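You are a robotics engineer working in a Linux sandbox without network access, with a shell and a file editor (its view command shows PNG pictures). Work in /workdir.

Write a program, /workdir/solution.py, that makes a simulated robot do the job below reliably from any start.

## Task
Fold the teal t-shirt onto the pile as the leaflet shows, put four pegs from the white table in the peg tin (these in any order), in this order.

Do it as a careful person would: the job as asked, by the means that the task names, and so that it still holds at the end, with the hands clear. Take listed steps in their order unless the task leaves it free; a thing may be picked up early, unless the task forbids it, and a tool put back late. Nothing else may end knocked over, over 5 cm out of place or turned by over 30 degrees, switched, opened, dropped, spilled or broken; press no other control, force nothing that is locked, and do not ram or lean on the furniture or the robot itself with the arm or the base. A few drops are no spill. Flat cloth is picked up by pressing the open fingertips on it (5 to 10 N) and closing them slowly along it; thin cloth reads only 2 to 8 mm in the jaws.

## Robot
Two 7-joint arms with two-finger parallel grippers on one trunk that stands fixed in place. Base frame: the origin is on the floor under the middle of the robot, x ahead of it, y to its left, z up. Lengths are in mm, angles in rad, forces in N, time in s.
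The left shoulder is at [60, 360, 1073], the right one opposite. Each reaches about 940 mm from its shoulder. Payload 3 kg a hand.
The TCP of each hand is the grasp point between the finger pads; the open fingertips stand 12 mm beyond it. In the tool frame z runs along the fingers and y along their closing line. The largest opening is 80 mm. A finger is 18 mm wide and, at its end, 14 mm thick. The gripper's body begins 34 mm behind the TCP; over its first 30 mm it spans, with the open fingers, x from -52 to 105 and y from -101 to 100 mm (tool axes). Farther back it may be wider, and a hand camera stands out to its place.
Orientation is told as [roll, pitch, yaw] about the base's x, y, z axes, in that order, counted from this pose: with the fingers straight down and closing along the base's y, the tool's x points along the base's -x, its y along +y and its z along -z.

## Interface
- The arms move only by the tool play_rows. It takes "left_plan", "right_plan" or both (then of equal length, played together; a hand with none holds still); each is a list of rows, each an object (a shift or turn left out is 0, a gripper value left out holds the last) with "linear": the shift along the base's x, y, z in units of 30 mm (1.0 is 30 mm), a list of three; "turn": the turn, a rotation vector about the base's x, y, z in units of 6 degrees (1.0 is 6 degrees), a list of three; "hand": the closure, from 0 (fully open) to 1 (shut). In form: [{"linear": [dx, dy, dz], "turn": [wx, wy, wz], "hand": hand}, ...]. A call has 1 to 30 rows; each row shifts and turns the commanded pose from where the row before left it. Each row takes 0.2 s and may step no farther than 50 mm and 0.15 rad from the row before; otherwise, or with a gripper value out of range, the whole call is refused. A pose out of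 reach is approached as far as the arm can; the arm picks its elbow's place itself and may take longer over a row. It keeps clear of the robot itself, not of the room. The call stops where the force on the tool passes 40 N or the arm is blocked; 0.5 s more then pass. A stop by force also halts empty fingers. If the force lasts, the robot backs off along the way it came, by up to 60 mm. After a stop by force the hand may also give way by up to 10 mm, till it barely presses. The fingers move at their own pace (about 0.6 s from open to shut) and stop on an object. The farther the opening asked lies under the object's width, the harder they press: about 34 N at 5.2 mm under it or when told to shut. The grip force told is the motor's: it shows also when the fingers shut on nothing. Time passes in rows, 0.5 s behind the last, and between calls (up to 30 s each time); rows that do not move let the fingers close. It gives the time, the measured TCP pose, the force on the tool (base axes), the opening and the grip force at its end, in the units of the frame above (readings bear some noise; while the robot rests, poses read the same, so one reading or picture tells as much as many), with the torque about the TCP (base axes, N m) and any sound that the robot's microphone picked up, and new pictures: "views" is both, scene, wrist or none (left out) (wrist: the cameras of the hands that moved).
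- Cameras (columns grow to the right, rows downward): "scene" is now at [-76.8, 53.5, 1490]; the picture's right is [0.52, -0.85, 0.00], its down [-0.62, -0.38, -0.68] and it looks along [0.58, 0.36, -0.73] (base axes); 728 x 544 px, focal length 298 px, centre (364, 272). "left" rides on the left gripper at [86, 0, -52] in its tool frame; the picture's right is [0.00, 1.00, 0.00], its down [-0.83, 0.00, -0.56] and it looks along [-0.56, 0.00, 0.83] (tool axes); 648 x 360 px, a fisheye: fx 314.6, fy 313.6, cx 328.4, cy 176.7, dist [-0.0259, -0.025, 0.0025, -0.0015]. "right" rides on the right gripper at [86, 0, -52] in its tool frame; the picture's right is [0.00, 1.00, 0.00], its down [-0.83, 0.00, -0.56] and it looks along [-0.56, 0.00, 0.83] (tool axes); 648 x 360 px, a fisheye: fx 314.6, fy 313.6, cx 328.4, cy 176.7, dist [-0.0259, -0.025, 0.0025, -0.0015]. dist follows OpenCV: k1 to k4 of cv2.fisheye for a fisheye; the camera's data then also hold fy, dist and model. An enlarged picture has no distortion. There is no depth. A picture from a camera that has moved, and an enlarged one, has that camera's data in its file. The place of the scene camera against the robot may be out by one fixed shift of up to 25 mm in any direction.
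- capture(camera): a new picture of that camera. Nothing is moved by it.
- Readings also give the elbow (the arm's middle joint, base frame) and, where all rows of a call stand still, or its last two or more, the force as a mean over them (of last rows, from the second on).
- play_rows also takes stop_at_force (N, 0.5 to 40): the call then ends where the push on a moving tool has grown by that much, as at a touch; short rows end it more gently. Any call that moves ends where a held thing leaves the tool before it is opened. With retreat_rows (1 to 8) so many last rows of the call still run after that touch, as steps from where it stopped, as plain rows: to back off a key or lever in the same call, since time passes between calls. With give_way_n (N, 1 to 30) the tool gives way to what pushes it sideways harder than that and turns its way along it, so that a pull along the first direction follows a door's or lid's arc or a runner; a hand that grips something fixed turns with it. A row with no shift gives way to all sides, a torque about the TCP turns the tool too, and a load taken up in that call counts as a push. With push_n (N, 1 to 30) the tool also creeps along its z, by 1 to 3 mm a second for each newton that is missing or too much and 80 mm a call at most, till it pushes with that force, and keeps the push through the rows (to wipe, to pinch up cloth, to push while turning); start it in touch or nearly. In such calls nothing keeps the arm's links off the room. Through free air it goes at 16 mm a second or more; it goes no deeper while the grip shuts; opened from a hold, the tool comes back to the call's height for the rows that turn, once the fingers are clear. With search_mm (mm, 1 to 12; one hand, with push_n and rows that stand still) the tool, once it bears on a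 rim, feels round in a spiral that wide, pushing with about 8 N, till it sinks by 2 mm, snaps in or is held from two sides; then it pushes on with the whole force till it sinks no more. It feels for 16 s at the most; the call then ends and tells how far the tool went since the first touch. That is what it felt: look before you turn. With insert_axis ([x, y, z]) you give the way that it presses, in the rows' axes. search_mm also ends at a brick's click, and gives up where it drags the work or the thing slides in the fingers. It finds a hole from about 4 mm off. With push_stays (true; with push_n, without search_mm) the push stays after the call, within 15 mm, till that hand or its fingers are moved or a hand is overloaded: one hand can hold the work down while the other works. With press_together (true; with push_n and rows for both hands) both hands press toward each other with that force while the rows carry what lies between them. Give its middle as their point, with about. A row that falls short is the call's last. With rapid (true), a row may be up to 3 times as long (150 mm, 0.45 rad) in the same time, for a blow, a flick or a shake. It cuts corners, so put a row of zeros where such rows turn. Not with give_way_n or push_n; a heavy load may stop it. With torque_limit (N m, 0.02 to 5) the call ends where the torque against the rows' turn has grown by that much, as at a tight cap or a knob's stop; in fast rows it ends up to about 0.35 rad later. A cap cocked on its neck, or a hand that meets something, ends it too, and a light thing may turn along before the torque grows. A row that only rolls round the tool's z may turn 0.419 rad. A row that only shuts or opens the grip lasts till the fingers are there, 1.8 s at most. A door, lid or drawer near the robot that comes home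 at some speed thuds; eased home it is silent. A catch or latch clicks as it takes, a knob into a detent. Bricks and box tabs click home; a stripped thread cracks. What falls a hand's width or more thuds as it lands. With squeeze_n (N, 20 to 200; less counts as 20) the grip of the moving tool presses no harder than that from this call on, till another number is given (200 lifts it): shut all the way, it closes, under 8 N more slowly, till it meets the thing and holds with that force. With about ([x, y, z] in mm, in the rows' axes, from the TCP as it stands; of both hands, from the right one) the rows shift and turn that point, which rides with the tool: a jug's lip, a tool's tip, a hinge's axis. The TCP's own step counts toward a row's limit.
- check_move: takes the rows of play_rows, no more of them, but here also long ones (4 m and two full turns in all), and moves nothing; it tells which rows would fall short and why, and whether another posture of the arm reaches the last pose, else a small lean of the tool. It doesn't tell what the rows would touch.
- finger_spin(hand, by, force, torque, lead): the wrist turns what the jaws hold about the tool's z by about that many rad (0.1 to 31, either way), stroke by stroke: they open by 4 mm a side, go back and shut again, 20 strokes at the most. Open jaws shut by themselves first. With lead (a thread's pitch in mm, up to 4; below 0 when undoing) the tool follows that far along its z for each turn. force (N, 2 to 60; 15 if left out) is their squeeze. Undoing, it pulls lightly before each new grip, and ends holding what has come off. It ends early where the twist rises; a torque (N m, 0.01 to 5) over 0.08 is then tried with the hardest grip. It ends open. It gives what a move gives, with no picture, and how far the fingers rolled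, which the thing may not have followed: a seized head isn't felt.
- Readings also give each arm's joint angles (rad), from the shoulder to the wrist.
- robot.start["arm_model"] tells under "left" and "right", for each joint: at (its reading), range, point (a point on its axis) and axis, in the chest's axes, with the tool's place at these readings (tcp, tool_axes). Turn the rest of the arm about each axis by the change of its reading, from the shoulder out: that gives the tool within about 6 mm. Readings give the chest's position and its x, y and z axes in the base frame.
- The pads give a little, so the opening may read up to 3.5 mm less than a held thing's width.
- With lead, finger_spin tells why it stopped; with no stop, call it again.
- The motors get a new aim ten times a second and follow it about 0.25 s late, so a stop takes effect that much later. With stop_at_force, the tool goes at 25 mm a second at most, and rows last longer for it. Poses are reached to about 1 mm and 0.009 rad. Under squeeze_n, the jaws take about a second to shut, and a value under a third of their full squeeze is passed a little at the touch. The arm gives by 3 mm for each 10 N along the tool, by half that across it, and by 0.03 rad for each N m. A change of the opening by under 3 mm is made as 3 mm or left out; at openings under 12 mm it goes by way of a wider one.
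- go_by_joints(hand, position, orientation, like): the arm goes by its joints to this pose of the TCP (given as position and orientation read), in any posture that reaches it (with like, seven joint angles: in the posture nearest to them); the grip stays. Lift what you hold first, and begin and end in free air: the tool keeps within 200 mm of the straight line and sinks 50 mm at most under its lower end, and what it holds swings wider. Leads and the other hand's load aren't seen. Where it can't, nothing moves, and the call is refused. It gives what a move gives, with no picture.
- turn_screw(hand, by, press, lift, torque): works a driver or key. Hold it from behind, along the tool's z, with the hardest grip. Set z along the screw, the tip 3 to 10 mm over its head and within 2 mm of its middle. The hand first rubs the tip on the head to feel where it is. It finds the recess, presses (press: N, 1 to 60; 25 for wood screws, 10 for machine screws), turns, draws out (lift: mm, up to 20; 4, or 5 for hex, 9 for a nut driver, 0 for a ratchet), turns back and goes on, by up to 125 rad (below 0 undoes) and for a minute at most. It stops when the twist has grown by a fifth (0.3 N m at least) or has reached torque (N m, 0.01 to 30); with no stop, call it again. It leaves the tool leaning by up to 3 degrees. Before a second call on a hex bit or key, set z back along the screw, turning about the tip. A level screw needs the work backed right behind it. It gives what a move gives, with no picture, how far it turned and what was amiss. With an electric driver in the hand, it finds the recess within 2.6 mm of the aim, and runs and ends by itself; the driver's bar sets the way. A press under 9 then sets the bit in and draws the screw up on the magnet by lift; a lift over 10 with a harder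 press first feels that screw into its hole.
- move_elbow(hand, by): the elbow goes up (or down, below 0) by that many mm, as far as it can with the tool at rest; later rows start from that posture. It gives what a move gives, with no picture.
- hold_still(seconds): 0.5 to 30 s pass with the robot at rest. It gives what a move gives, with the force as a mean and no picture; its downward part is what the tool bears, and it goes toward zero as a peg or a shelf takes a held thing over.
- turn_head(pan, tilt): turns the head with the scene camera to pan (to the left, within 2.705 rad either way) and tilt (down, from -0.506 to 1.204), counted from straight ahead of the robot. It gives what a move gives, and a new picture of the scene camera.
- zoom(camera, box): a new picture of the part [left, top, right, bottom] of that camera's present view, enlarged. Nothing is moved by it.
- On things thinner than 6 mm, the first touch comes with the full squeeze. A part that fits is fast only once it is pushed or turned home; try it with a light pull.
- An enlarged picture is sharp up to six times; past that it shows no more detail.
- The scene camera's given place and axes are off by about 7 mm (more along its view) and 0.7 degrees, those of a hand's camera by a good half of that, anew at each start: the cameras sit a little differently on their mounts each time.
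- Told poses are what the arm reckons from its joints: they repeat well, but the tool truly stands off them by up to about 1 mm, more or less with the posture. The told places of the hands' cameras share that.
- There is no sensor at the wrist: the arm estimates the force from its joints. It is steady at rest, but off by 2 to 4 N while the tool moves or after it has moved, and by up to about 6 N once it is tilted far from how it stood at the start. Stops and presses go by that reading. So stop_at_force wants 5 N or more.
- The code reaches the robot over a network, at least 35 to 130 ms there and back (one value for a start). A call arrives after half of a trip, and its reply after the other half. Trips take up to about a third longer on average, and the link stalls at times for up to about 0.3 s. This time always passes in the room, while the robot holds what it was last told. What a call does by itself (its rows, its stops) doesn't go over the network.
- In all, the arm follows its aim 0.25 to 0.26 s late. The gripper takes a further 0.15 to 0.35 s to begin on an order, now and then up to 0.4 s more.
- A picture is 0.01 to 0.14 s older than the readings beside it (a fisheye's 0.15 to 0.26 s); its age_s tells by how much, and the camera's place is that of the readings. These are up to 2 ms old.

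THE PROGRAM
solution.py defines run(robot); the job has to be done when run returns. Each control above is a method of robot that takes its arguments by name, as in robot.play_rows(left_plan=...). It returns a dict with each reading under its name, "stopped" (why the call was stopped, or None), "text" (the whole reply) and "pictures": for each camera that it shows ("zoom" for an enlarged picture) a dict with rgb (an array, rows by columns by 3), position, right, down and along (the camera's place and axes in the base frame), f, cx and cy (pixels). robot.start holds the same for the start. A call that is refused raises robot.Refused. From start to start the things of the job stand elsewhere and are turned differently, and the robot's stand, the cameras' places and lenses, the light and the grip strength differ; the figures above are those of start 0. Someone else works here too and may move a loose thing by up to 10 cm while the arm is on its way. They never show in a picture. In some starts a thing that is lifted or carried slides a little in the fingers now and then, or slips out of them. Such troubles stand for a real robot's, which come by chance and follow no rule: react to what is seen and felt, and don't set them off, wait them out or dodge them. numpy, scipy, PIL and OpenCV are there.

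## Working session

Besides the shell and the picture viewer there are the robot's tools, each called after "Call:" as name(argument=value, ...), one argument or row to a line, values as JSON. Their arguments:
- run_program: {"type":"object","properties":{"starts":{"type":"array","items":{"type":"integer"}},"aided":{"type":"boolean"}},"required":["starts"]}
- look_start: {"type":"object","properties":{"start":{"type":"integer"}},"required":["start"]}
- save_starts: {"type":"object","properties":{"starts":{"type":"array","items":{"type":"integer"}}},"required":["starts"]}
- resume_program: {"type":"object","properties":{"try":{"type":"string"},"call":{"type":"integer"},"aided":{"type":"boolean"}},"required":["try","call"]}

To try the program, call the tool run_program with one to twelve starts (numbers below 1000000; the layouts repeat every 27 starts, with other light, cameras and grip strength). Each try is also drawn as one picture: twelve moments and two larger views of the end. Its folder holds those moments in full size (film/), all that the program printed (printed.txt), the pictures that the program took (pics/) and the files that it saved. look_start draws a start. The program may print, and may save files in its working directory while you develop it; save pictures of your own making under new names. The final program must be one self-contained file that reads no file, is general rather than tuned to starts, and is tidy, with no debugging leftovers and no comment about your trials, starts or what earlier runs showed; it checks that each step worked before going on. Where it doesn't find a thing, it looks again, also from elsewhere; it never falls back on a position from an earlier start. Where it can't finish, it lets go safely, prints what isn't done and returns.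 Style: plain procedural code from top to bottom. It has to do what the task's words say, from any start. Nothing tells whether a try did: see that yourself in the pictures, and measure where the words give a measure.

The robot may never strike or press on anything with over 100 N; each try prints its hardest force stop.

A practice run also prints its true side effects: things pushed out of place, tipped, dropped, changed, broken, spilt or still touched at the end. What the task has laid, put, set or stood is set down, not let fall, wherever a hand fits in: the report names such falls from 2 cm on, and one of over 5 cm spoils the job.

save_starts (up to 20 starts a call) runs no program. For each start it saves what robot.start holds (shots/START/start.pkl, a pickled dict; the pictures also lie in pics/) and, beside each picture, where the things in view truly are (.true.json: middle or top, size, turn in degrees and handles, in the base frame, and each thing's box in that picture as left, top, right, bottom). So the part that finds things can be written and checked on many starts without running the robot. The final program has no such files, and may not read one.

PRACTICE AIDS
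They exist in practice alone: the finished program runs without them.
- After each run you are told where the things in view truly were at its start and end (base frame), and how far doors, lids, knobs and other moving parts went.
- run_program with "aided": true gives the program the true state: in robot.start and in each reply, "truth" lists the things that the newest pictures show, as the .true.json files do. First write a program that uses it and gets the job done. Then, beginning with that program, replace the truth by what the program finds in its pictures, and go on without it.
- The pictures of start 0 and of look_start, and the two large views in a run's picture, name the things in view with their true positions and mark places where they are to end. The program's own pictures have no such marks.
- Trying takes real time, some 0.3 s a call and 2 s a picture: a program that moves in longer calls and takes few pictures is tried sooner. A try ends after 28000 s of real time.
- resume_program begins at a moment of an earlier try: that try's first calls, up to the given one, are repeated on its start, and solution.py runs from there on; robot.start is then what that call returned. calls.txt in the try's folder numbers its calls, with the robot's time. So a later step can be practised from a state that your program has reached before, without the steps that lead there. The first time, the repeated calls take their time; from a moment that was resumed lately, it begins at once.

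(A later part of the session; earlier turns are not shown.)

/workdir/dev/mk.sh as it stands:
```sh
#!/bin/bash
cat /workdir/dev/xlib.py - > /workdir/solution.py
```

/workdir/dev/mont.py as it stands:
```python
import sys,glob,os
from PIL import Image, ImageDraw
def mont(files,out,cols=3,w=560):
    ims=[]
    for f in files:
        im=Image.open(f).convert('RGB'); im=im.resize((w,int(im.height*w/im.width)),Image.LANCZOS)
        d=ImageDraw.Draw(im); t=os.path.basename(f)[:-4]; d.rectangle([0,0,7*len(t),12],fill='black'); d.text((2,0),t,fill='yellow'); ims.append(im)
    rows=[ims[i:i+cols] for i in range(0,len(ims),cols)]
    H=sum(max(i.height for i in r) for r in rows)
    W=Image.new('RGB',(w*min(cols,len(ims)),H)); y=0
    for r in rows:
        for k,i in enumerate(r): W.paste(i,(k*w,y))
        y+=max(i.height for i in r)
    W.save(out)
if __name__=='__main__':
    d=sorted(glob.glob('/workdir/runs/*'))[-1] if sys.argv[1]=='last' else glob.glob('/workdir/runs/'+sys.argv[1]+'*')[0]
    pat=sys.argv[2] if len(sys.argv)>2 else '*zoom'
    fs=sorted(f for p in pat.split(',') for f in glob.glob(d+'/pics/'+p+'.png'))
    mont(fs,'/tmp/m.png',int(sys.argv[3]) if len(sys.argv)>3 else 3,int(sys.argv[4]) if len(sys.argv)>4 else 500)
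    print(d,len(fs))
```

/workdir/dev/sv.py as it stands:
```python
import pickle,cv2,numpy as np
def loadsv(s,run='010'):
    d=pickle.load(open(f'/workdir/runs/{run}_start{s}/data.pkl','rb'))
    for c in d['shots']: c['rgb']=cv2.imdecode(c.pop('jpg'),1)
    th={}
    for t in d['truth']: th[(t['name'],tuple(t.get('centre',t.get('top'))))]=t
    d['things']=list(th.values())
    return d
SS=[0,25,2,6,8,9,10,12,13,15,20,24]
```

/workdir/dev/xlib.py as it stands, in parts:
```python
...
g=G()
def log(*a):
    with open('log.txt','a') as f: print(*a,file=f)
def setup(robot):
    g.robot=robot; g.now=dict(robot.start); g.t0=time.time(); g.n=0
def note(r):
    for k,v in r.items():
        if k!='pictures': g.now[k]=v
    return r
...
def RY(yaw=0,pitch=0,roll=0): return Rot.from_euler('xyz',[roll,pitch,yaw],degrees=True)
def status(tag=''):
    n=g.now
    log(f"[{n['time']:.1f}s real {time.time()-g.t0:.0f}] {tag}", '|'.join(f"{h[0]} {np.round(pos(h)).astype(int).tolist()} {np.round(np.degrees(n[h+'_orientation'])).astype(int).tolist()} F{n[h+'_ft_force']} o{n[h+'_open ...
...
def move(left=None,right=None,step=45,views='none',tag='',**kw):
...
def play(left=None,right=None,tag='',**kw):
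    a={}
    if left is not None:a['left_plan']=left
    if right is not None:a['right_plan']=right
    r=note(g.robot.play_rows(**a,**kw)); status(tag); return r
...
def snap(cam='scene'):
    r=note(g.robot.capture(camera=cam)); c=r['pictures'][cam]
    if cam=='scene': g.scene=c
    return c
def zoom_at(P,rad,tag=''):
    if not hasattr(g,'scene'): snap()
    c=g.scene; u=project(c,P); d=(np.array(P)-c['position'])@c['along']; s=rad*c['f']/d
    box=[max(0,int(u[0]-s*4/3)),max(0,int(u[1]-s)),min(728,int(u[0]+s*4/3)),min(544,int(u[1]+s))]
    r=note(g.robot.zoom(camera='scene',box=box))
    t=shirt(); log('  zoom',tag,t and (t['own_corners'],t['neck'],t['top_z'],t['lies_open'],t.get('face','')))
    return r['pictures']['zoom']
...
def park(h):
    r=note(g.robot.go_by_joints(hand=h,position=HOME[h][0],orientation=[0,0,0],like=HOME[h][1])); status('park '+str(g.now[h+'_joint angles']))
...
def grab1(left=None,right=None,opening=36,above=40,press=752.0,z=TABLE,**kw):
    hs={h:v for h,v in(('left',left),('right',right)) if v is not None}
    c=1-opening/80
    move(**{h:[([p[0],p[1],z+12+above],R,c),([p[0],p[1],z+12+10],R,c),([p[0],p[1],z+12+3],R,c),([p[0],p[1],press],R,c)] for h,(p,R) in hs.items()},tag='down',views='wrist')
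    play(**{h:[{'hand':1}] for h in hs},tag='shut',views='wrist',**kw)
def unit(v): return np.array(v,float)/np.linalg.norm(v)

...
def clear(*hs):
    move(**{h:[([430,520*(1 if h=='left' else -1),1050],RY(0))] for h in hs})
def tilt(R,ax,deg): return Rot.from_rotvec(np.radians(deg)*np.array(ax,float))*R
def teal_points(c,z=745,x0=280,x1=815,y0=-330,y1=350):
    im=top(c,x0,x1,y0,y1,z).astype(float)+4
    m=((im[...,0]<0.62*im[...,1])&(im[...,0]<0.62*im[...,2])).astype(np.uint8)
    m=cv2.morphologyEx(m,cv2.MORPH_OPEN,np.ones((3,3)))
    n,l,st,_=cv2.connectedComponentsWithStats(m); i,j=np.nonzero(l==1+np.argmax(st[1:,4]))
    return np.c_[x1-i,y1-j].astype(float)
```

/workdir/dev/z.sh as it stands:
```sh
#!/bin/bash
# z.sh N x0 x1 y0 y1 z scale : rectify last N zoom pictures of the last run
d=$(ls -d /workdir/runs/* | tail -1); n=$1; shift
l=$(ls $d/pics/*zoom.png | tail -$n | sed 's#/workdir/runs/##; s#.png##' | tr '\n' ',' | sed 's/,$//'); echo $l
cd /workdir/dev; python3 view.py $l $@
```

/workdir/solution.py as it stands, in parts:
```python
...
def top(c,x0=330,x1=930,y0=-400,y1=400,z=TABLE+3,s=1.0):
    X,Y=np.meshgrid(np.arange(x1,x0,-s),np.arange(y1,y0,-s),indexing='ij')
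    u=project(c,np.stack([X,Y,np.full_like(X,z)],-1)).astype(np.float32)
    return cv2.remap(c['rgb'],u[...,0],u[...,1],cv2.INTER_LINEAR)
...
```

View /tmp/m.png

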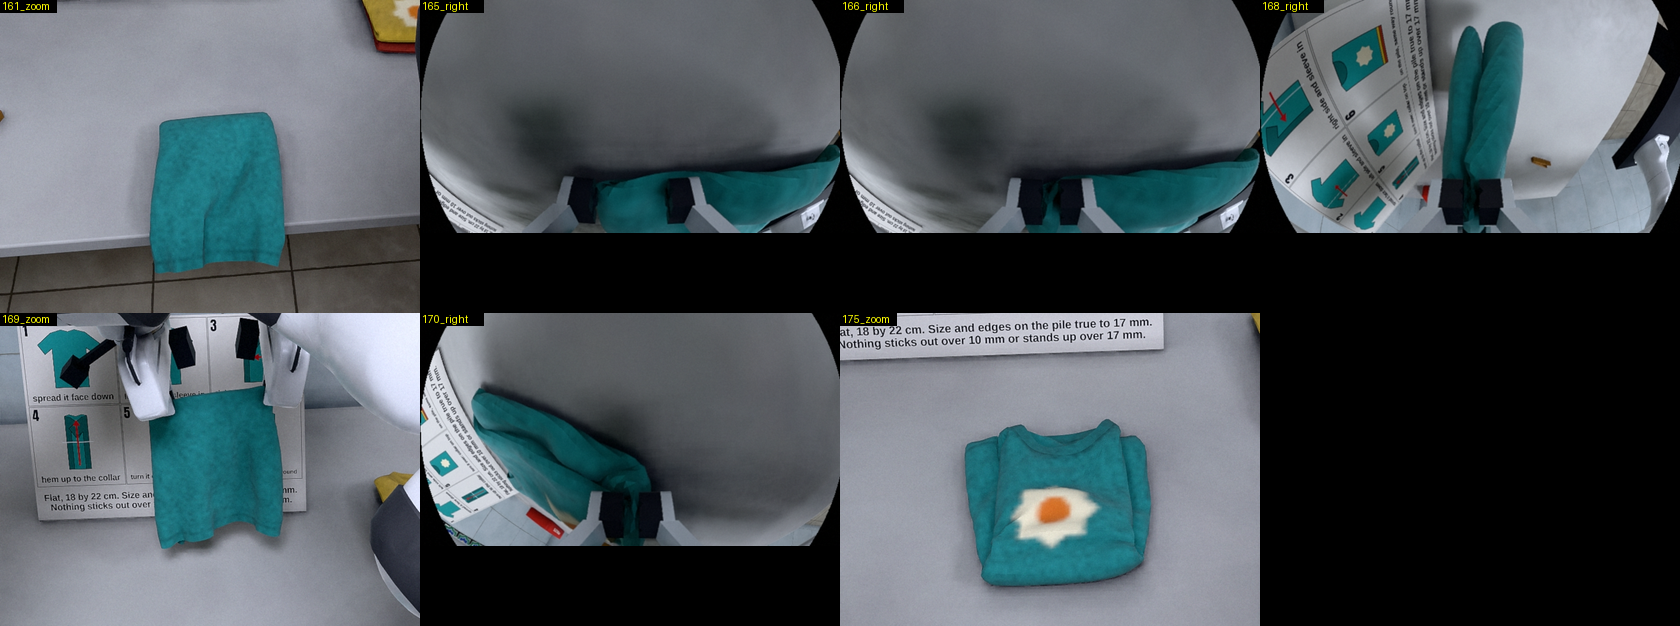

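```bash
cd /workdir/dev; tail -1 ../runs/023_start14/calls.txt; ./mk.sh <<'EOF'
def run(robot):
    setup(robot); note(robot.hold_still(seconds=0.5)); status(); snap()
    P=teal_points(zoom_at([600,20,750],220),z=752); c=P.mean(0); log(c,P.min(0),P.max(0))
    d=unit([115,-92]); goal=np.array([776,-316.]); s=goal-320*d
    R=RY(90+45)
    move(right=[([*c,900],R,0.2),([*c,800],R,0.2)])
    move(right=[([*c,760],R)],step=10)
    move(right=[([*s,760],R)],step=20)
    move(right=[([*s,900],R)]); clear('right')
    P=teal_points(zoom_at([*s,750],220),z=750,y0=-230); c=P.mean(0); log(c,P.min(0),P.max(0))
    A=P[np.argmax(P@unit([1,-1]))]-24*unit([1,-1]); R=RY(45)
    move(right=[([*A,900],R,0.6)])
    grab1(right=(A,R),opening=30,press=754)
    E=goal+[105,-84]-15*d; T=tilt(R,[92/147,115/147,0],-20)
    move(right=[([*A+20*d,790],R),([*A+50*d,815],R),([*(A+E)/2,815],T)],step=15,views='wrist')
    zoom_at([700,-250,780],220)
    move(right=[([*E-30*d,812],T),([*E,803],T)],step=15,views='wrist')
    play(right=[{'hand':0.62}],tag='open')
    move(right=[([*E+10*d,840],T),([*E-40*d,920],T)]); clear('right')
    zoom_at([776,-316,790],170)
EOF
```

```text
130 257.0 s zoom
```

```bash
cd /workdir; sed -i 's#115/147,0\],-20)#115/147,0],-6)#' solution.py
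```

```text
(no output)
```

Call:
resume_program(
  try="023_start14",
  call=130,
  aided=true,
)

```text
start 14: the program ran to its end; ended at 291 s after 19 calls; force stops 0; side effects: none; picture: runs/024_start14/film.png
truly, at the start (base frame, mm): teal t-shirt middle [686.0, 42.0, 763.0], its own corners (two of the hem, then the upper outer ends) [[656.0, 38.0, 751.0], [647.0, 19.0, 741.0], [730.0, -12.0, 741.0], [598.0, 98.0, 741.0]], the middle of its top edge [736.0, 80.0, 742.0], 23% lying open; peg middle [483.0, -610.0, 748.0], turned -93.0 degrees; peg tin inside top [880.0, 602.0, 744.0], turned -88.0 degrees; peg middle [561.0, 358.0, 748.0], turned 149.0 degrees; peg middle [585.0, -426.0, 748.0], turned -21.0 degrees; peg middle [634.0, 528.0, 748.0], turned -64.0 degrees; folded yellow t-shirt middle [776.0, -316.0, 771.0], turned -89.0 degrees; folded red t-shirt middle [775.0, -324.0, 750.0], turned -91.0 degrees; leaflet middle [932.0, 94.0, 873.0], turned -92.0 degrees
truly, at the end (base frame, mm): teal t-shirt middle [530.0, -104.0, 754.0], its own corners (two of the hem, then the upper outer ends) [[640.0, -34.0, 742.0], [628.0, -177.0, 745.0], [523.0, -64.0, 761.0], [494.0, -73.0, 755.0]], the middle of its top edge [651.0, -117.0, 742.0], 27% lying open; peg middle [483.0, -610.0, 748.0], turned -93.0 degrees; peg tin inside top [880.0, 602.0, 744.0], turned -88.0 degrees; peg middle [561.0, 358.0, 748.0], turned 149.0 degrees; peg middle [585.0, -426.0, 748.0], turned -21.0 degrees; peg middle [634.0, 528.0, 748.0], turned -64.0 degrees
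```

```bash
cd /workdir/dev; cat ../runs/024_start14/log.txt | sed 's/ l \[.*|r/ r/' | cut -c1-250; python3 mont.py last '*zoom,*right' 3 480
```

```text
[258.0s real 1]  r [430, -520, 1050] [0, 0, 0] F[0.5, 2.1, 1.8] o30.0 g0.1 
  zoom  ([[686.0, 92.0, 741.0], [676.0, -42.0, 750.0], [568.0, 66.0, 762.0], [540.0, 56.0, 755.0]], [693.0, 19.0, 742.0], 783.0, 0.25, '')
[582.8859166   12.02435877] [471. -84.] [692. 113.]
[262.8s real 7]  r [583, 13, 801] [0, 0, 135] F[-0.4, 1.0, 2.6] o64.0 g0.1 
[264.4s real 17]  r [584, 12, 763] [0, 0, 135] F[-1.0, 1.0, 8.8] o63.8 g0.1 
[266.5s real 35]  r [528, -114, 762] [-1, 0, 135] F[3.3, 5.3, 15.6] o64.0 g0.2 
[268.6s real 45]  r [524, -118, 894] [1, 0, 135] F[1.2, 2.1, 1.8] o64.0 g0.1 
[272.6s real 48]  r [431, -520, 1051] [0, 0, 0] F[-1.0, 1.3, 1.5] o64.0 g0.1 
  zoom  ([[632.0, -32.0, 742.0], [622.0, -169.0, 750.0], [514.0, -60.0, 761.0], [485.0, -68.0, 755.0]], [639.0, -110.0, 742.0], 779.0, 0.27, '')
[ 531.07575437 -113.46067008] [ 416. -213.] [641. -10.]
[275.3s real 52]  r [623, -160, 900] [0, 0, 45] F[1.1, 1.8, 2.5] o31.9 g0.1 
[277.1s real 59] down r [626, -161, 759] [0, 0, 45] F[-2.1, 1.4, 14.3] o29.3 g0.9 
[279.0s real 74] shut r [626, -159, 759] [0, 0, 45] F[-0.9, 3.9, 13.1] o0.0 g19.1 
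   TEXT []
[280.5s real 83]  r [645, -181, 792] [0, 0, 45] F[-0.6, 1.9, 2.5] o0.0 g19.0 stopped in row 4 (right hand): the held thing left the tool; the commanded pose is now the measured one
  zoom  ([[640.0, -34.0, 742.0], [628.0, -177.0, 745.0], [523.0, -64.0, 761.0], [494.0, -73.0, 755.0]], [651.0, -117.0, 742.0], 780.0, 0.27, '')
[285.6s real 88]  r [869, -392, 804] [-6, -1, 45] F[-1.1, 0.7, 1.7] o0.0 g18.2 
[286.8s real 89] open r [869, -391, 804] [-6, -1, 45] F[-1.1, 0.9, 1.9] o30.0 g0.0 
[288.2s real 90]  r [838, -366, 919] [-6, -1, 45] F[0.3, 1.5, 2.0] o30.0 g0.1 
[290.9s real 93]  r [430, -518, 1051] [0, 0, 0] F[0.6, 1.9, 1.5] o30.0 g0.1 
  zoom  ([[640.0, -34.0, 742.0], [628.0, -177.0, 745.0], [523.0, -64.0, 761.0], [494.0, -73.0, 755.0]], [651.0, -117.0, 742.0], 780.0, 0.27, '')
/workdir/runs/024_start14 9
```

View /tmp/m.png

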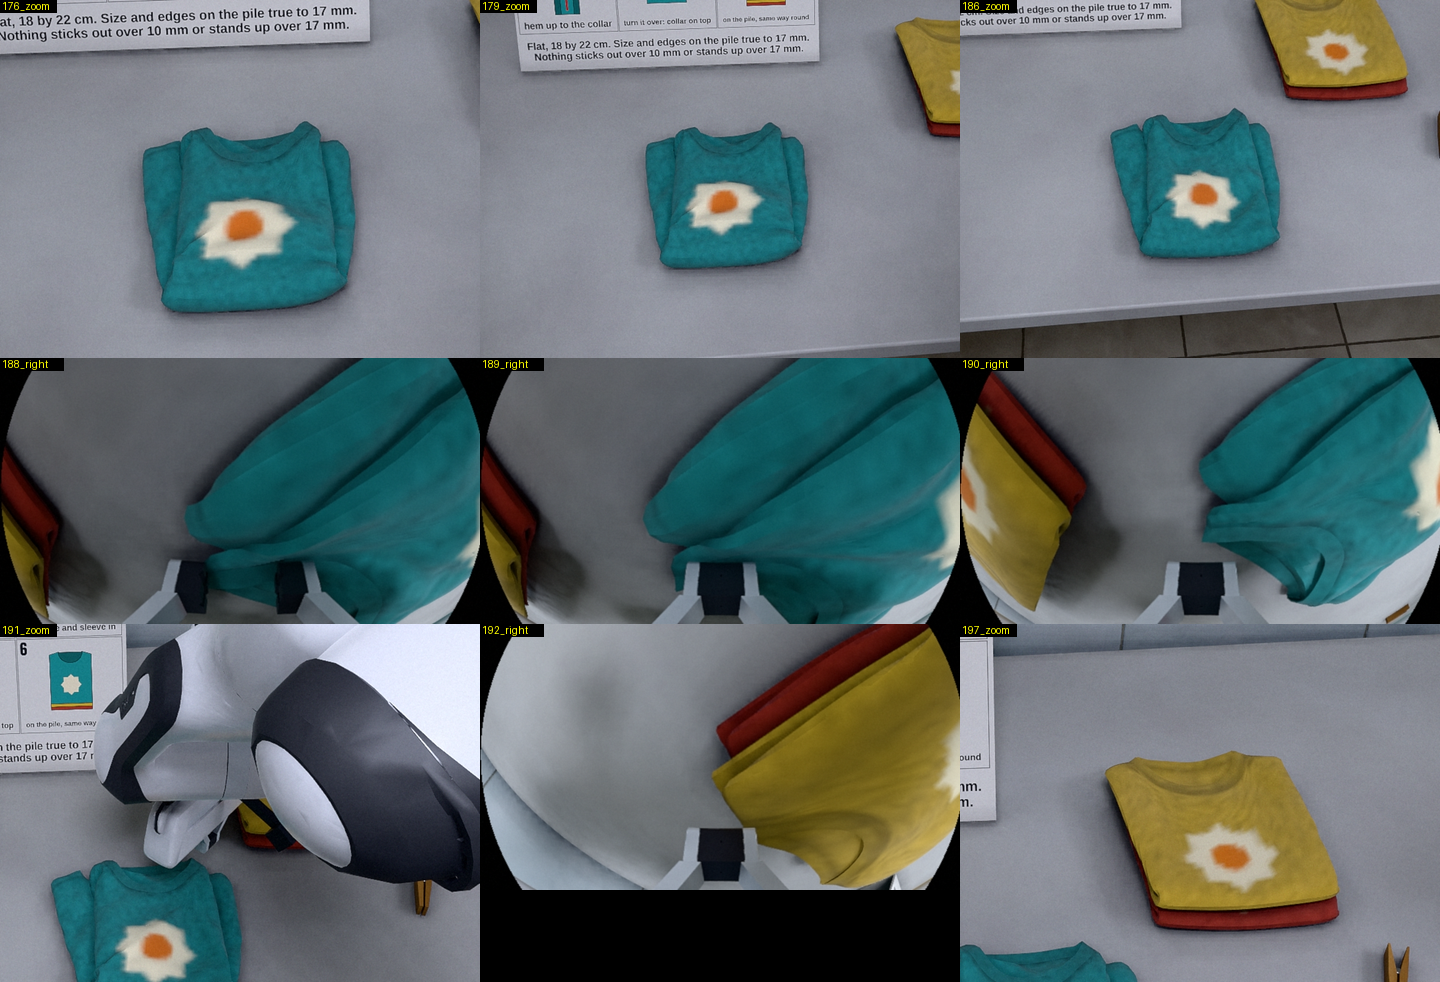

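```bash
cd /workdir/dev; grep zoom ../runs/024_start14/calls.txt | tail -3; ./mk.sh <<'EOF'
def run(robot):
    setup(robot); note(robot.hold_still(seconds=0.5)); status(); snap()
    d=unit([115,-92]); goal=np.array([776,-316.]); s=goal-320*d
    P=teal_points(zoom_at([*s,750],220),z=750,y0=-230); c=P.mean(0); log(c,P.min(0),P.max(0))
    A=P[np.argmax(P@unit([1,-2.2]))]; log(A); A=A-25*unit([1,-1]); R=RY(45)
    move(right=[([*A,900],R,0.55)])
    grab1(right=(A,R),opening=36,press=754)
    E=goal+[100,-90]-15*d; T=tilt(R,[92/147,115/147,0],-6)
    move(right=[([*A+20*d,790],R),([*A+50*d,815],R),([*(A+E)/2,815],T)],step=15,views='wrist')
    move(right=[([*E-30*d,812],T),([*E,803],T)],step=15,views='wrist')
    play(right=[{'hand':0.62}],tag='open')
    move(right=[([*E+10*d,840],T),([*E-40*d,920],T)]); clear('right')
    zoom_at([776,-316,790],170)
EOF
```

```text
139 272.6 s zoom
144 280.5 s zoom
149 290.9 s zoom
```

Call:
resume_program(
  try="024_start14",
  call=139,
  aided=true,
)

```text
start 14: the program ran to its end; ended at 296 s after 12 calls; force stops 0; side effects: none; picture: runs/025_start14/film.png
truly, at the start (base frame, mm): teal t-shirt middle [686.0, 42.0, 763.0], its own corners (two of the hem, then the upper outer ends) [[656.0, 38.0, 751.0], [647.0, 19.0, 741.0], [730.0, -12.0, 741.0], [598.0, 98.0, 741.0]], the middle of its top edge [736.0, 80.0, 742.0], 23% lying open; peg middle [483.0, -610.0, 748.0], turned -93.0 degrees; peg tin inside top [880.0, 602.0, 744.0], turned -88.0 degrees; peg middle [561.0, 358.0, 748.0], turned 149.0 degrees; peg middle [585.0, -426.0, 748.0], turned -21.0 degrees; peg middle [634.0, 528.0, 748.0], turned -64.0 degrees; folded yellow t-shirt middle [776.0, -316.0, 771.0], turned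 -89.0 degrees; folded red t-shirt middle [775.0, -324.0, 750.0], turned -91.0 degrees; leaflet middle [932.0, 94.0, 873.0], turned -92.0 degrees
truly, at the end (base frame, mm): teal t-shirt middle [759.0, -325.0, 796.0], its own corners (two of the hem, then the upper outer ends) [[814.0, -218.0, 766.0], [888.0, -365.0, 785.0], [729.0, -293.0, 804.0], [711.0, -314.0, 795.0]], the middle of its top edge [851.0, -266.0, 783.0], 27% lying open; peg middle [483.0, -610.0, 748.0], turned -93.0 degrees; peg tin inside top [880.0, 602.0, 744.0], turned -88.0 degrees; peg middle [561.0, 358.0, 748.0], turned 149.0 degrees; peg middle [585.0, -426.0, 748.0], turned -21.0 degrees; peg middle [634.0, 528.0, 748.0], turned -64.0 degrees
```

```bash
cd /workdir/dev; cat ../runs/025_start14/log.txt | sed 's/ l \[.*|r/ r/' | cut -c1-200; python3 mont.py last '19[0-9]*,20[0-9]*' 3 420
```

```text
[273.7s real 1]  r [431, -519, 1051] [0, 0, 1] F[0.7, 0.9, 1.6] o64.0 g0.1 
  zoom  ([[632.0, -32.0, 742.0], [622.0, -169.0, 750.0], [514.0, -60.0, 761.0], [485.0, -68.0, 755.0]], [639.0, -110.0, 742.0], 779.0, 0.27, '')
[ 531.16701973 -113.65149498] [ 416. -213.] [641. -10.]
[ 604. -210.]
[276.2s real 4]  r [586, -193, 900] [0, 0, 45] F[0.3, -0.4, 0.8] o35.9 g0.1 
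[277.9s real 12] down r [588, -192, 758] [1, 0, 45] F[-1.9, -0.8, 14.4] o36.1 g0.1 
[283.5s real 47] shut r [588, -191, 758] [1, -1, 45] F[-2.8, 3.4, 14.4] o8.0 g2.6 
[287.1s real 69]  r [725, -296, 810] [-6, 0, 45] F[-0.5, 1.2, 1.8] o2.5 g17.7 
[290.4s real 94]  r [864, -397, 803] [-6, 0, 45] F[-0.2, 1.9, 2.7] o2.5 g17.9 
[291.5s real 100] open r [864, -397, 803] [-6, -1, 45] F[0.7, 0.6, 2.3] o30.2 g0.0 
[292.9s real 105]  r [833, -372, 919] [-6, -1, 45] F[1.1, 1.2, 1.2] o30.4 g0.1 
[296.2s real 107]  r [431, -520, 1051] [0, 0, 1] F[0.1, 1.4, 1.0] o30.4 g0.0 
  zoom  ([[814.0, -218.0, 766.0], [888.0, -365.0, 785.0], [729.0, -293.0, 804.0], [711.0, -314.0, 795.0]], [851.0, -266.0, 783.0], 821.0, 0.27, '')
/workdir/runs/025_start14 7
```

View /tmp/m.png

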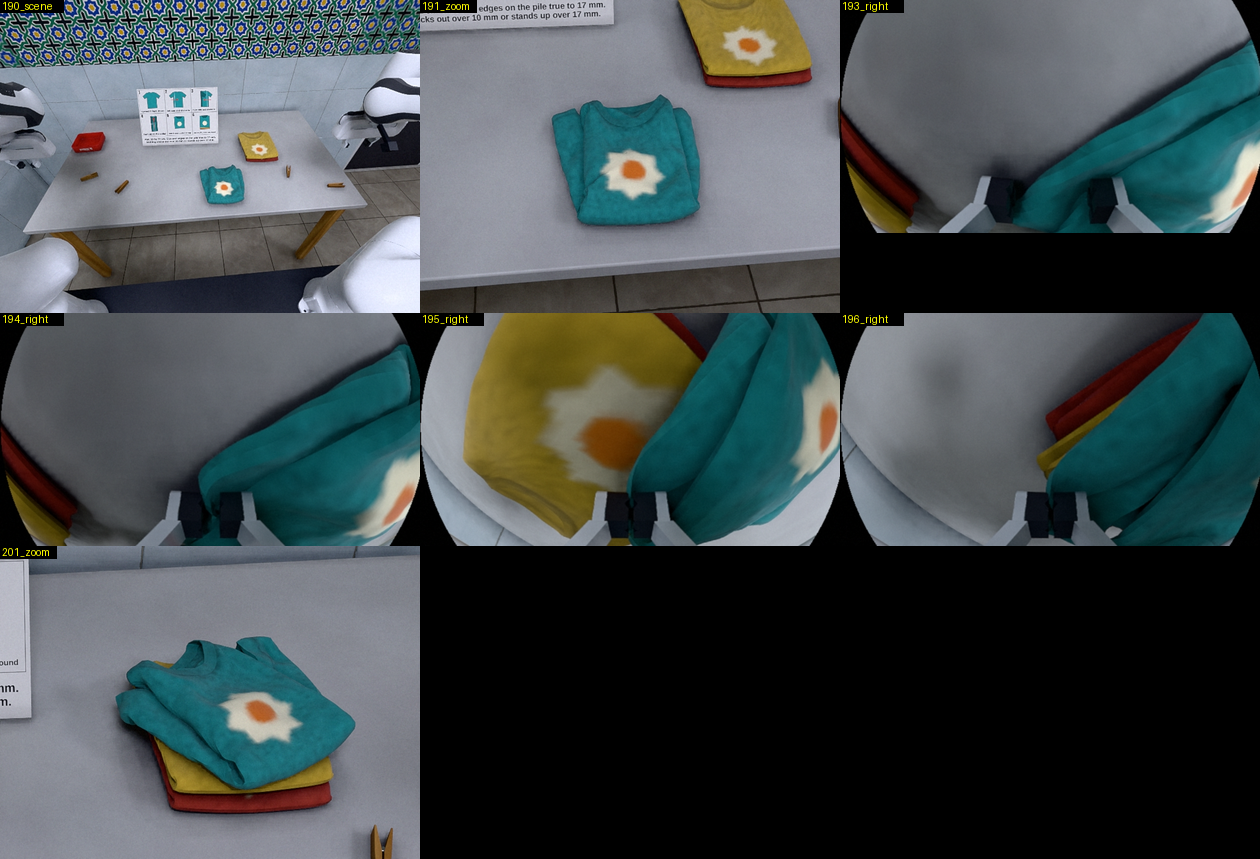

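```bash
cd /workdir/dev; ./mk.sh <<'EOF'
def pile():
    T={t['name'].split()[1]:t for t in note(g.robot.capture(camera='scene'))['truth'] if 'folded' in t['name']}
    log('   PILE',{k:(v['centre'],v['yaw']) for k,v in T.items()}); t=T['yellow']; a=np.radians(t['yaw']+90)
    return np.array(t['centre'][:2]),np.array([np.cos(a),np.sin(a)]),np.array([-np.sin(a),np.cos(a)]),np.degrees(a)
def run(robot):
    setup(robot); park('left'); park('right'); c,u,v,a=pile()
    R=RY(a+90)
    move(right=[([*c,900],R,0),([*c,815],R,0)])
    move(right=[([*c,791],R)],step=8)
    move(right=[([*(c+[-60,20]),791],R)],step=15)
    move(right=[([*(c+[-60,20]),900],R)]); clear('right'); c,u,v,a=pile()
    # side push, vertical fingers
    s=c-v*(95+30); R=RY(a+90)
    move(right=[([*s,900],R,0),([*s,758],R,0)])
    move(right=[([*(s+v*80),758],R)],step=15)
    move(right=[([*(s+v*60),758],R),([*(s+v*60),900],R)]); clear('right'); c,u,v,a=pile()
    # push from near edge, tilted
    s=c-u*(115+40); R=tilt(RY(a+180),[*v,0],-35)
    move(right=[([*s,900],R,0),([*s,762],R,0)])
    move(right=[([*(s+u*80),762],R)],step=15,views='wrist')
    move(right=[([*(s+u*60),762],R),([*(s+u*60),900],R)]); clear('right'); c,u,v,a=pile()
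EOF
```

```text
(no output)
```

Call:
run_program(
  starts=[14],
  aided=true,
)

```text
start 14: the program crashed; ended at 4 s after 3 calls; force stops 0; side effects: none; picture: runs/026_start14/film.png
truly, at the start (base frame, mm): teal t-shirt middle [686.0, 42.0, 763.0], its own corners (two of the hem, then the upper outer ends) [[656.0, 38.0, 751.0], [647.0, 19.0, 741.0], [730.0, -12.0, 741.0], [598.0, 98.0, 741.0]], the middle of its top edge [736.0, 80.0, 742.0], 23% lying open; peg middle [483.0, -610.0, 748.0], turned -93.0 degrees; peg tin inside top [880.0, 602.0, 744.0], turned -88.0 degrees; peg middle [561.0, 358.0, 748.0], turned 149.0 degrees; peg middle [585.0, -426.0, 748.0], turned -21.0 degrees; peg middle [634.0, 528.0, 748.0], turned -64.0 degrees; folded yellow t-shirt middle [776.0, -316.0, 771.0], turned -89.0 degrees; folded red t-shirt middle [775.0, -324.0, 750.0], turned -91.0 degrees; leaflet middle [932.0, 94.0, 873.0], turned -92.0 degrees
truly, at the end (base frame, mm): teal t-shirt middle [686.0, 42.0, 763.0], its own corners (two of the hem, then the upper outer ends) [[656.0, 38.0, 751.0], [647.0, 19.0, 741.0], [730.0, -12.0, 741.0], [598.0, 98.0, 741.0]], the middle of its top edge [736.0, 80.0, 742.0], 23% lying open; peg middle [483.0, -610.0, 748.0], turned -93.0 degrees; peg tin inside top [880.0, 602.0, 744.0], turned -88.0 degrees; peg middle [561.0, 358.0, 748.0], turned 149.0 degrees; peg middle [585.0, -426.0, 748.0], turned -21.0 degrees; peg middle [634.0, 528.0, 748.0], turned -64.0 degrees
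Traceback (most recent call last):
  File "solution.py", line 124, in run
    setup(robot); park('left'); park('right'); c,u,v,a=pile()
                                                       ~~~~^^
  File "solution.py", line 121, in pile
    log('   PILE',{k:(v['centre'],v['yaw']) for k,v in T.items()}); t=T['yellow']; a=np.radians(t['yaw']+90)
                                                                      ~^^^^^^^^^^
KeyError: 'yellow'
```

```bash
cd /workdir/dev; cat ../runs/026_start14/log.txt | sed 's/ l \[.*|r/ r/' | cut -c1-200
```

```text
[1.5s real 1] park [-0.295, -0.469, -0.103, 2.47, -0.049, 1.14, -0.365] r [649, -126, 1083] [0, 0, 0] F[-0.8, -0.3, 2.8] o80.0 g0.0 
[3.5s real 2] park [-0.295, -0.469, -0.101, 2.47, -0.052, 1.14, -0.365] r [430, -520, 1100] [0, 0, 0] F[-0.9, 2.3, 1.4] o80.0 g0.0 
   PILE {}
```

```bash
cd /workdir/dev; python3 - <<'EOF'
from sv import *
for s in (2,24):
    d=loadsv(s); print(s,sorted(set(t['name'] for t in d['truth'])), [t['name'] for t in d['start']['truth']])
EOF
ls ../runs/026_start14/pics; python3 mont.py last '*scene' 1 728
```

```text
2 ['folded red t-shirt', 'folded yellow t-shirt', 'leaflet', 'peg', 'peg tin', 'peg tin inside', 'teal t-shirt'] ['teal t-shirt', 'peg', 'peg tin inside', 'peg', 'peg', 'peg', 'peg tin', 'folded yellow t-shirt', 'folded red t-shirt']
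24 ['folded red t-shirt', 'folded yellow t-shirt', 'leaflet', 'peg', 'peg tin', 'peg tin inside', 'teal t-shirt'] ['teal t-shirt', 'peg', 'peg tin inside', 'peg', 'peg', 'peg', 'folded yellow t-shirt', 'folded red t-shirt', 'peg tin']
000_left.json
000_left.png
000_right.json
000_right.png
000_scene.json
000_scene.png
003_scene.json
003_scene.png
/workdir/runs/026_start14 2
```

```bash
cd /workdir; python3 - <<'EOF'
s=open('solution.py').read()
s=s.replace("""    T={t['name'].split()[1]:t for t in note(g.robot.capture(camera='scene'))['truth'] if 'folded' in t['name']}""",
"""    T={}
    for r in (g.robot.capture(camera='scene'),g.robot.zoom(camera='scene',box=[364,150,604,330])):
        log([t['name'] for t in r['truth']]); T.update({t['name'].split()[1]:t for t in r['truth'] if 'folded' in t['name']})
    if 'yellow' not in T: T['yellow']={'centre':[776,-316,771],'yaw':-89}; return None""")
open('solution.py','w').write(s)
EOF
```

```text
(no output)
```

Call:
run_program(
  starts=[14],
  aided=true,
)

```text
start 14: the program crashed; ended at 4 s after 4 calls; force stops 0; side effects: none; picture: runs/027_start14/film.png
truly, at the start (base frame, mm): teal t-shirt middle [686.0, 42.0, 763.0], its own corners (two of the hem, then the upper outer ends) [[656.0, 38.0, 751.0], [647.0, 19.0, 741.0], [730.0, -12.0, 741.0], [598.0, 98.0, 741.0]], the middle of its top edge [736.0, 80.0, 742.0], 23% lying open; peg middle [483.0, -610.0, 748.0], turned -93.0 degrees; peg tin inside top [880.0, 602.0, 744.0], turned -88.0 degrees; peg middle [561.0, 358.0, 748.0], turned 149.0 degrees; peg middle [585.0, -426.0, 748.0], turned -21.0 degrees; peg middle [634.0, 528.0, 748.0], turned -64.0 degrees; folded yellow t-shirt middle [776.0, -316.0, 771.0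], turned -89.0 degrees; folded red t-shirt middle [775.0, -324.0, 750.0], turned -91.0 degrees; leaflet middle [932.0, 94.0, 873.0], turned -92.0 degrees
truly, at the end (base frame, mm): teal t-shirt middle [686.0, 42.0, 763.0], its own corners (two of the hem, then the upper outer ends) [[656.0, 38.0, 751.0], [647.0, 19.0, 741.0], [730.0, -12.0, 741.0], [598.0, 98.0, 741.0]], the middle of its top edge [736.0, 80.0, 742.0], 23% lying open; peg middle [483.0, -610.0, 748.0], turned -93.0 degrees; peg tin inside top [880.0, 602.0, 744.0], turned -88.0 degrees; peg middle [561.0, 358.0, 748.0], turned 149.0 degrees; peg middle [585.0, -426.0, 748.0], turned -21.0 degrees; peg middle [634.0, 528.0, 748.0], turned -64.0 degrees
Traceback (most recent call last):
  File "solution.py", line 127, in run
    setup(robot); park('left'); park('right'); c,u,v,a=pile()
                                               ^^^^^^^
TypeError: cannot unpack non-iterable NoneType object
```

```bash
cd /workdir/dev; cat ../runs/027_start14/log.txt | sed 's/ l \[.*|r/ r/' | cut -c1-200
```

```text
[1.5s real 1] park [-0.298, -0.466, -0.099, 2.464, -0.045, 1.143, -0.372] r [648, -127, 1083] [0, 0, 0] F[0.1, -0.4, 2.0] o80.0 g0.0 
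[3.6s real 2] park [-0.293, -0.468, -0.103, 2.466, -0.051, 1.145, -0.367] r [429, -520, 1100] [0, 0, 0] F[-1.2, 0.7, 1.4] o80.0 g0.0 
['teal t-shirt', 'peg', 'peg tin inside', 'peg', 'peg', 'peg']
['teal t-shirt', 'peg', 'peg tin inside', 'peg', 'peg', 'peg']
```

```bash
cd /workdir; python3 - <<'EOF'
s=open('solution.py').read()
i=s.index('def pile():'); j=s.index('def run(robot):')
s=s[:i]+'''def pile():
    snap(); c=zoom_at([740,-300,760],200); im=top(c,500,1000,-560,-60,778).astype(float)+3
    m=((im[...,2]<0.55*im[...,1])&(im[...,1]>0.65*im[...,0])&(im[...,1]<1.1*im[...,0])).astype(np.uint8)
    n,l,st,_=cv2.connectedComponentsWithStats(m); i,j=np.nonzero(l==1+np.argmax(st[1:,4]))
    cen,wh,a=cv2.minAreaRect(np.c_[1000-i,-60-j].astype(np.float32)); a=(a+45)%90-45
    log('   PILE',np.round(cen),np.round(wh),round(a,1)); r=np.radians(a)
    return np.array(cen),np.array([np.cos(r),np.sin(r)]),np.array([-np.sin(r),np.cos(r)]),a
'''+s[j:]
open('solution.py','w').write(s)
EOF
```

```text
(no output)
```

Call:
run_program(
  starts=[14],
)

```text
start 14: the program ran to its end; ended at 40 s after 23 calls; force stops 1, the hardest at 40 N; side effects: child pile was pushed out of place; picture: runs/028_start14/film.png
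truly, at the start (base frame, mm): teal t-shirt middle [686.0, 42.0, 763.0], its own corners (two of the hem, then the upper outer ends) [[656.0, 38.0, 751.0], [647.0, 19.0, 741.0], [730.0, -12.0, 741.0], [598.0, 98.0, 741.0]], the middle of its top edge [736.0, 80.0, 742.0], 23% lying open; peg middle [483.0, -610.0, 748.0], turned -93.0 degrees; peg tin inside top [880.0, 602.0, 744.0], turned -88.0 degrees; peg middle [561.0, 358.0, 748.0], turned 149.0 degrees; peg middle [585.0, -426.0, 748.0], turned -21.0 degrees; peg middle [634.0, 528.0, 748.0], turned -64.0 degrees; folded yellow t-shirt middle [776.0, -316.0, 771.0], turned -89.0 degrees; folded red t-shirt middle [775.0, -324.0, 750.0], turned -91.0 degrees; leaflet middle [932.0, 94.0, 873.0], turned -92.0 degrees
truly, at the end (base frame, mm): teal t-shirt middle [686.0, 42.0, 763.0], its own corners (two of the hem, then the upper outer ends) [[656.0, 38.0, 751.0], [647.0, 19.0, 741.0], [730.0, -12.0, 741.0], [598.0, 98.0, 741.0]], the middle of its top edge [736.0, 80.0, 742.0], 23% lying open; peg middle [483.0, -610.0, 748.0], turned -93.0 degrees; peg tin inside top [880.0, 602.0, 744.0], turned -88.0 degrees; peg middle [561.0, 358.0, 748.0], turned 149.0 degrees; peg middle [585.0, -426.0, 748.0], turned -21.0 degrees; peg middle [634.0, 528.0, 748.0], turned -64.0 degrees
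```

```bash
cd /workdir/dev; cat ../runs/028_start14/log.txt | sed 's/ l \[.*|r/ r/' | cut -c1-200; ./z.sh 4 520 950 -480 -120 775 1.1
```

```text
[1.5s real 1] park [-0.298, -0.466, -0.099, 2.464, -0.045, 1.143, -0.372] r [648, -127, 1083] [0, 0, 0] F[0.1, -0.4, 2.0] o80.0 g0.0 
[3.6s real 2] park [-0.293, -0.468, -0.103, 2.466, -0.051, 1.145, -0.367] r [429, -520, 1100] [0, 0, 0] F[-1.2, 0.7, 1.4] o80.0 g0.0 
  zoom  None
   PILE [ 756. -330.] [224. 179.] 2.4
[7.2s real 6]  r [756, -329, 814] [0, 0, 92] F[-0.2, 0.3, 2.6] o80.0 g0.2 
[8.4s real 7]  r [756, -330, 793] [0, 0, 92] F[-1.9, 2.1, 5.0] o80.0 g0.1 
[9.9s real 9]  r [697, -310, 791] [0, 0, 92] F[1.6, -1.5, 8.8] o80.0 g0.0 
[11.1s real 11]  r [696, -309, 899] [0, 0, 93] F[-0.9, -0.2, 2.8] o80.0 g0.1 
[14.1s real 14]  r [429, -520, 1050] [0, 0, 0] F[0.5, 0.3, 1.0] o80.0 g0.0 
  zoom  None
   PILE [ 750. -327.] [224. 179.] 2.3
[18.2s real 18]  r [756, -452, 757] [0, 0, 92] F[0.3, -0.1, 1.6] o80.0 g0.1 
[20.0s real 19]  r [752, -372, 759] [0, 0, 92] F[-1.1, -0.2, 1.9] o80.0 g0.0 
[21.6s real 21]  r [753, -392, 900] [0, 0, 92] F[-0.3, 1.2, 0.9] o80.0 g0.1 
[24.8s real 23]  r [430, -520, 1050] [0, 0, 0] F[0.2, 1.6, 2.1] o80.0 g0.1 
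  zoom  None
   PILE [ 742. -278.] [224. 179.] 7.3
[30.6s real 28]  r [589, -298, 763] [0, 35, -173] F[-1.0, 1.8, 3.9] o80.0 g0.1 
   TEXT []
[32.5s real 30]  r [655, -288, 764] [0, 35, -173] F[-1.4, 1.7, 4.6] o80.0 g0.1 stopped in row 6 (right hand): the force on the tool passed its limit at 40 N (the readings are from after the stop); the
[34.8s real 32]  r [648, -289, 899] [0, 35, -173] F[-1.1, 0.8, 4.5] o80.0 g0.0 
[40.4s real 38]  r [430, -520, 1051] [0, 0, 0] F[0.2, 1.0, 0.4] o80.0 g0.1 
  zoom  None
   PILE [ 757. -273.] [224. 179.] 9.6
028_start14/pics/004_zoom,028_start14/pics/012_zoom,028_start14/pics/019_zoom,028_start14/pics/027_zoom
```

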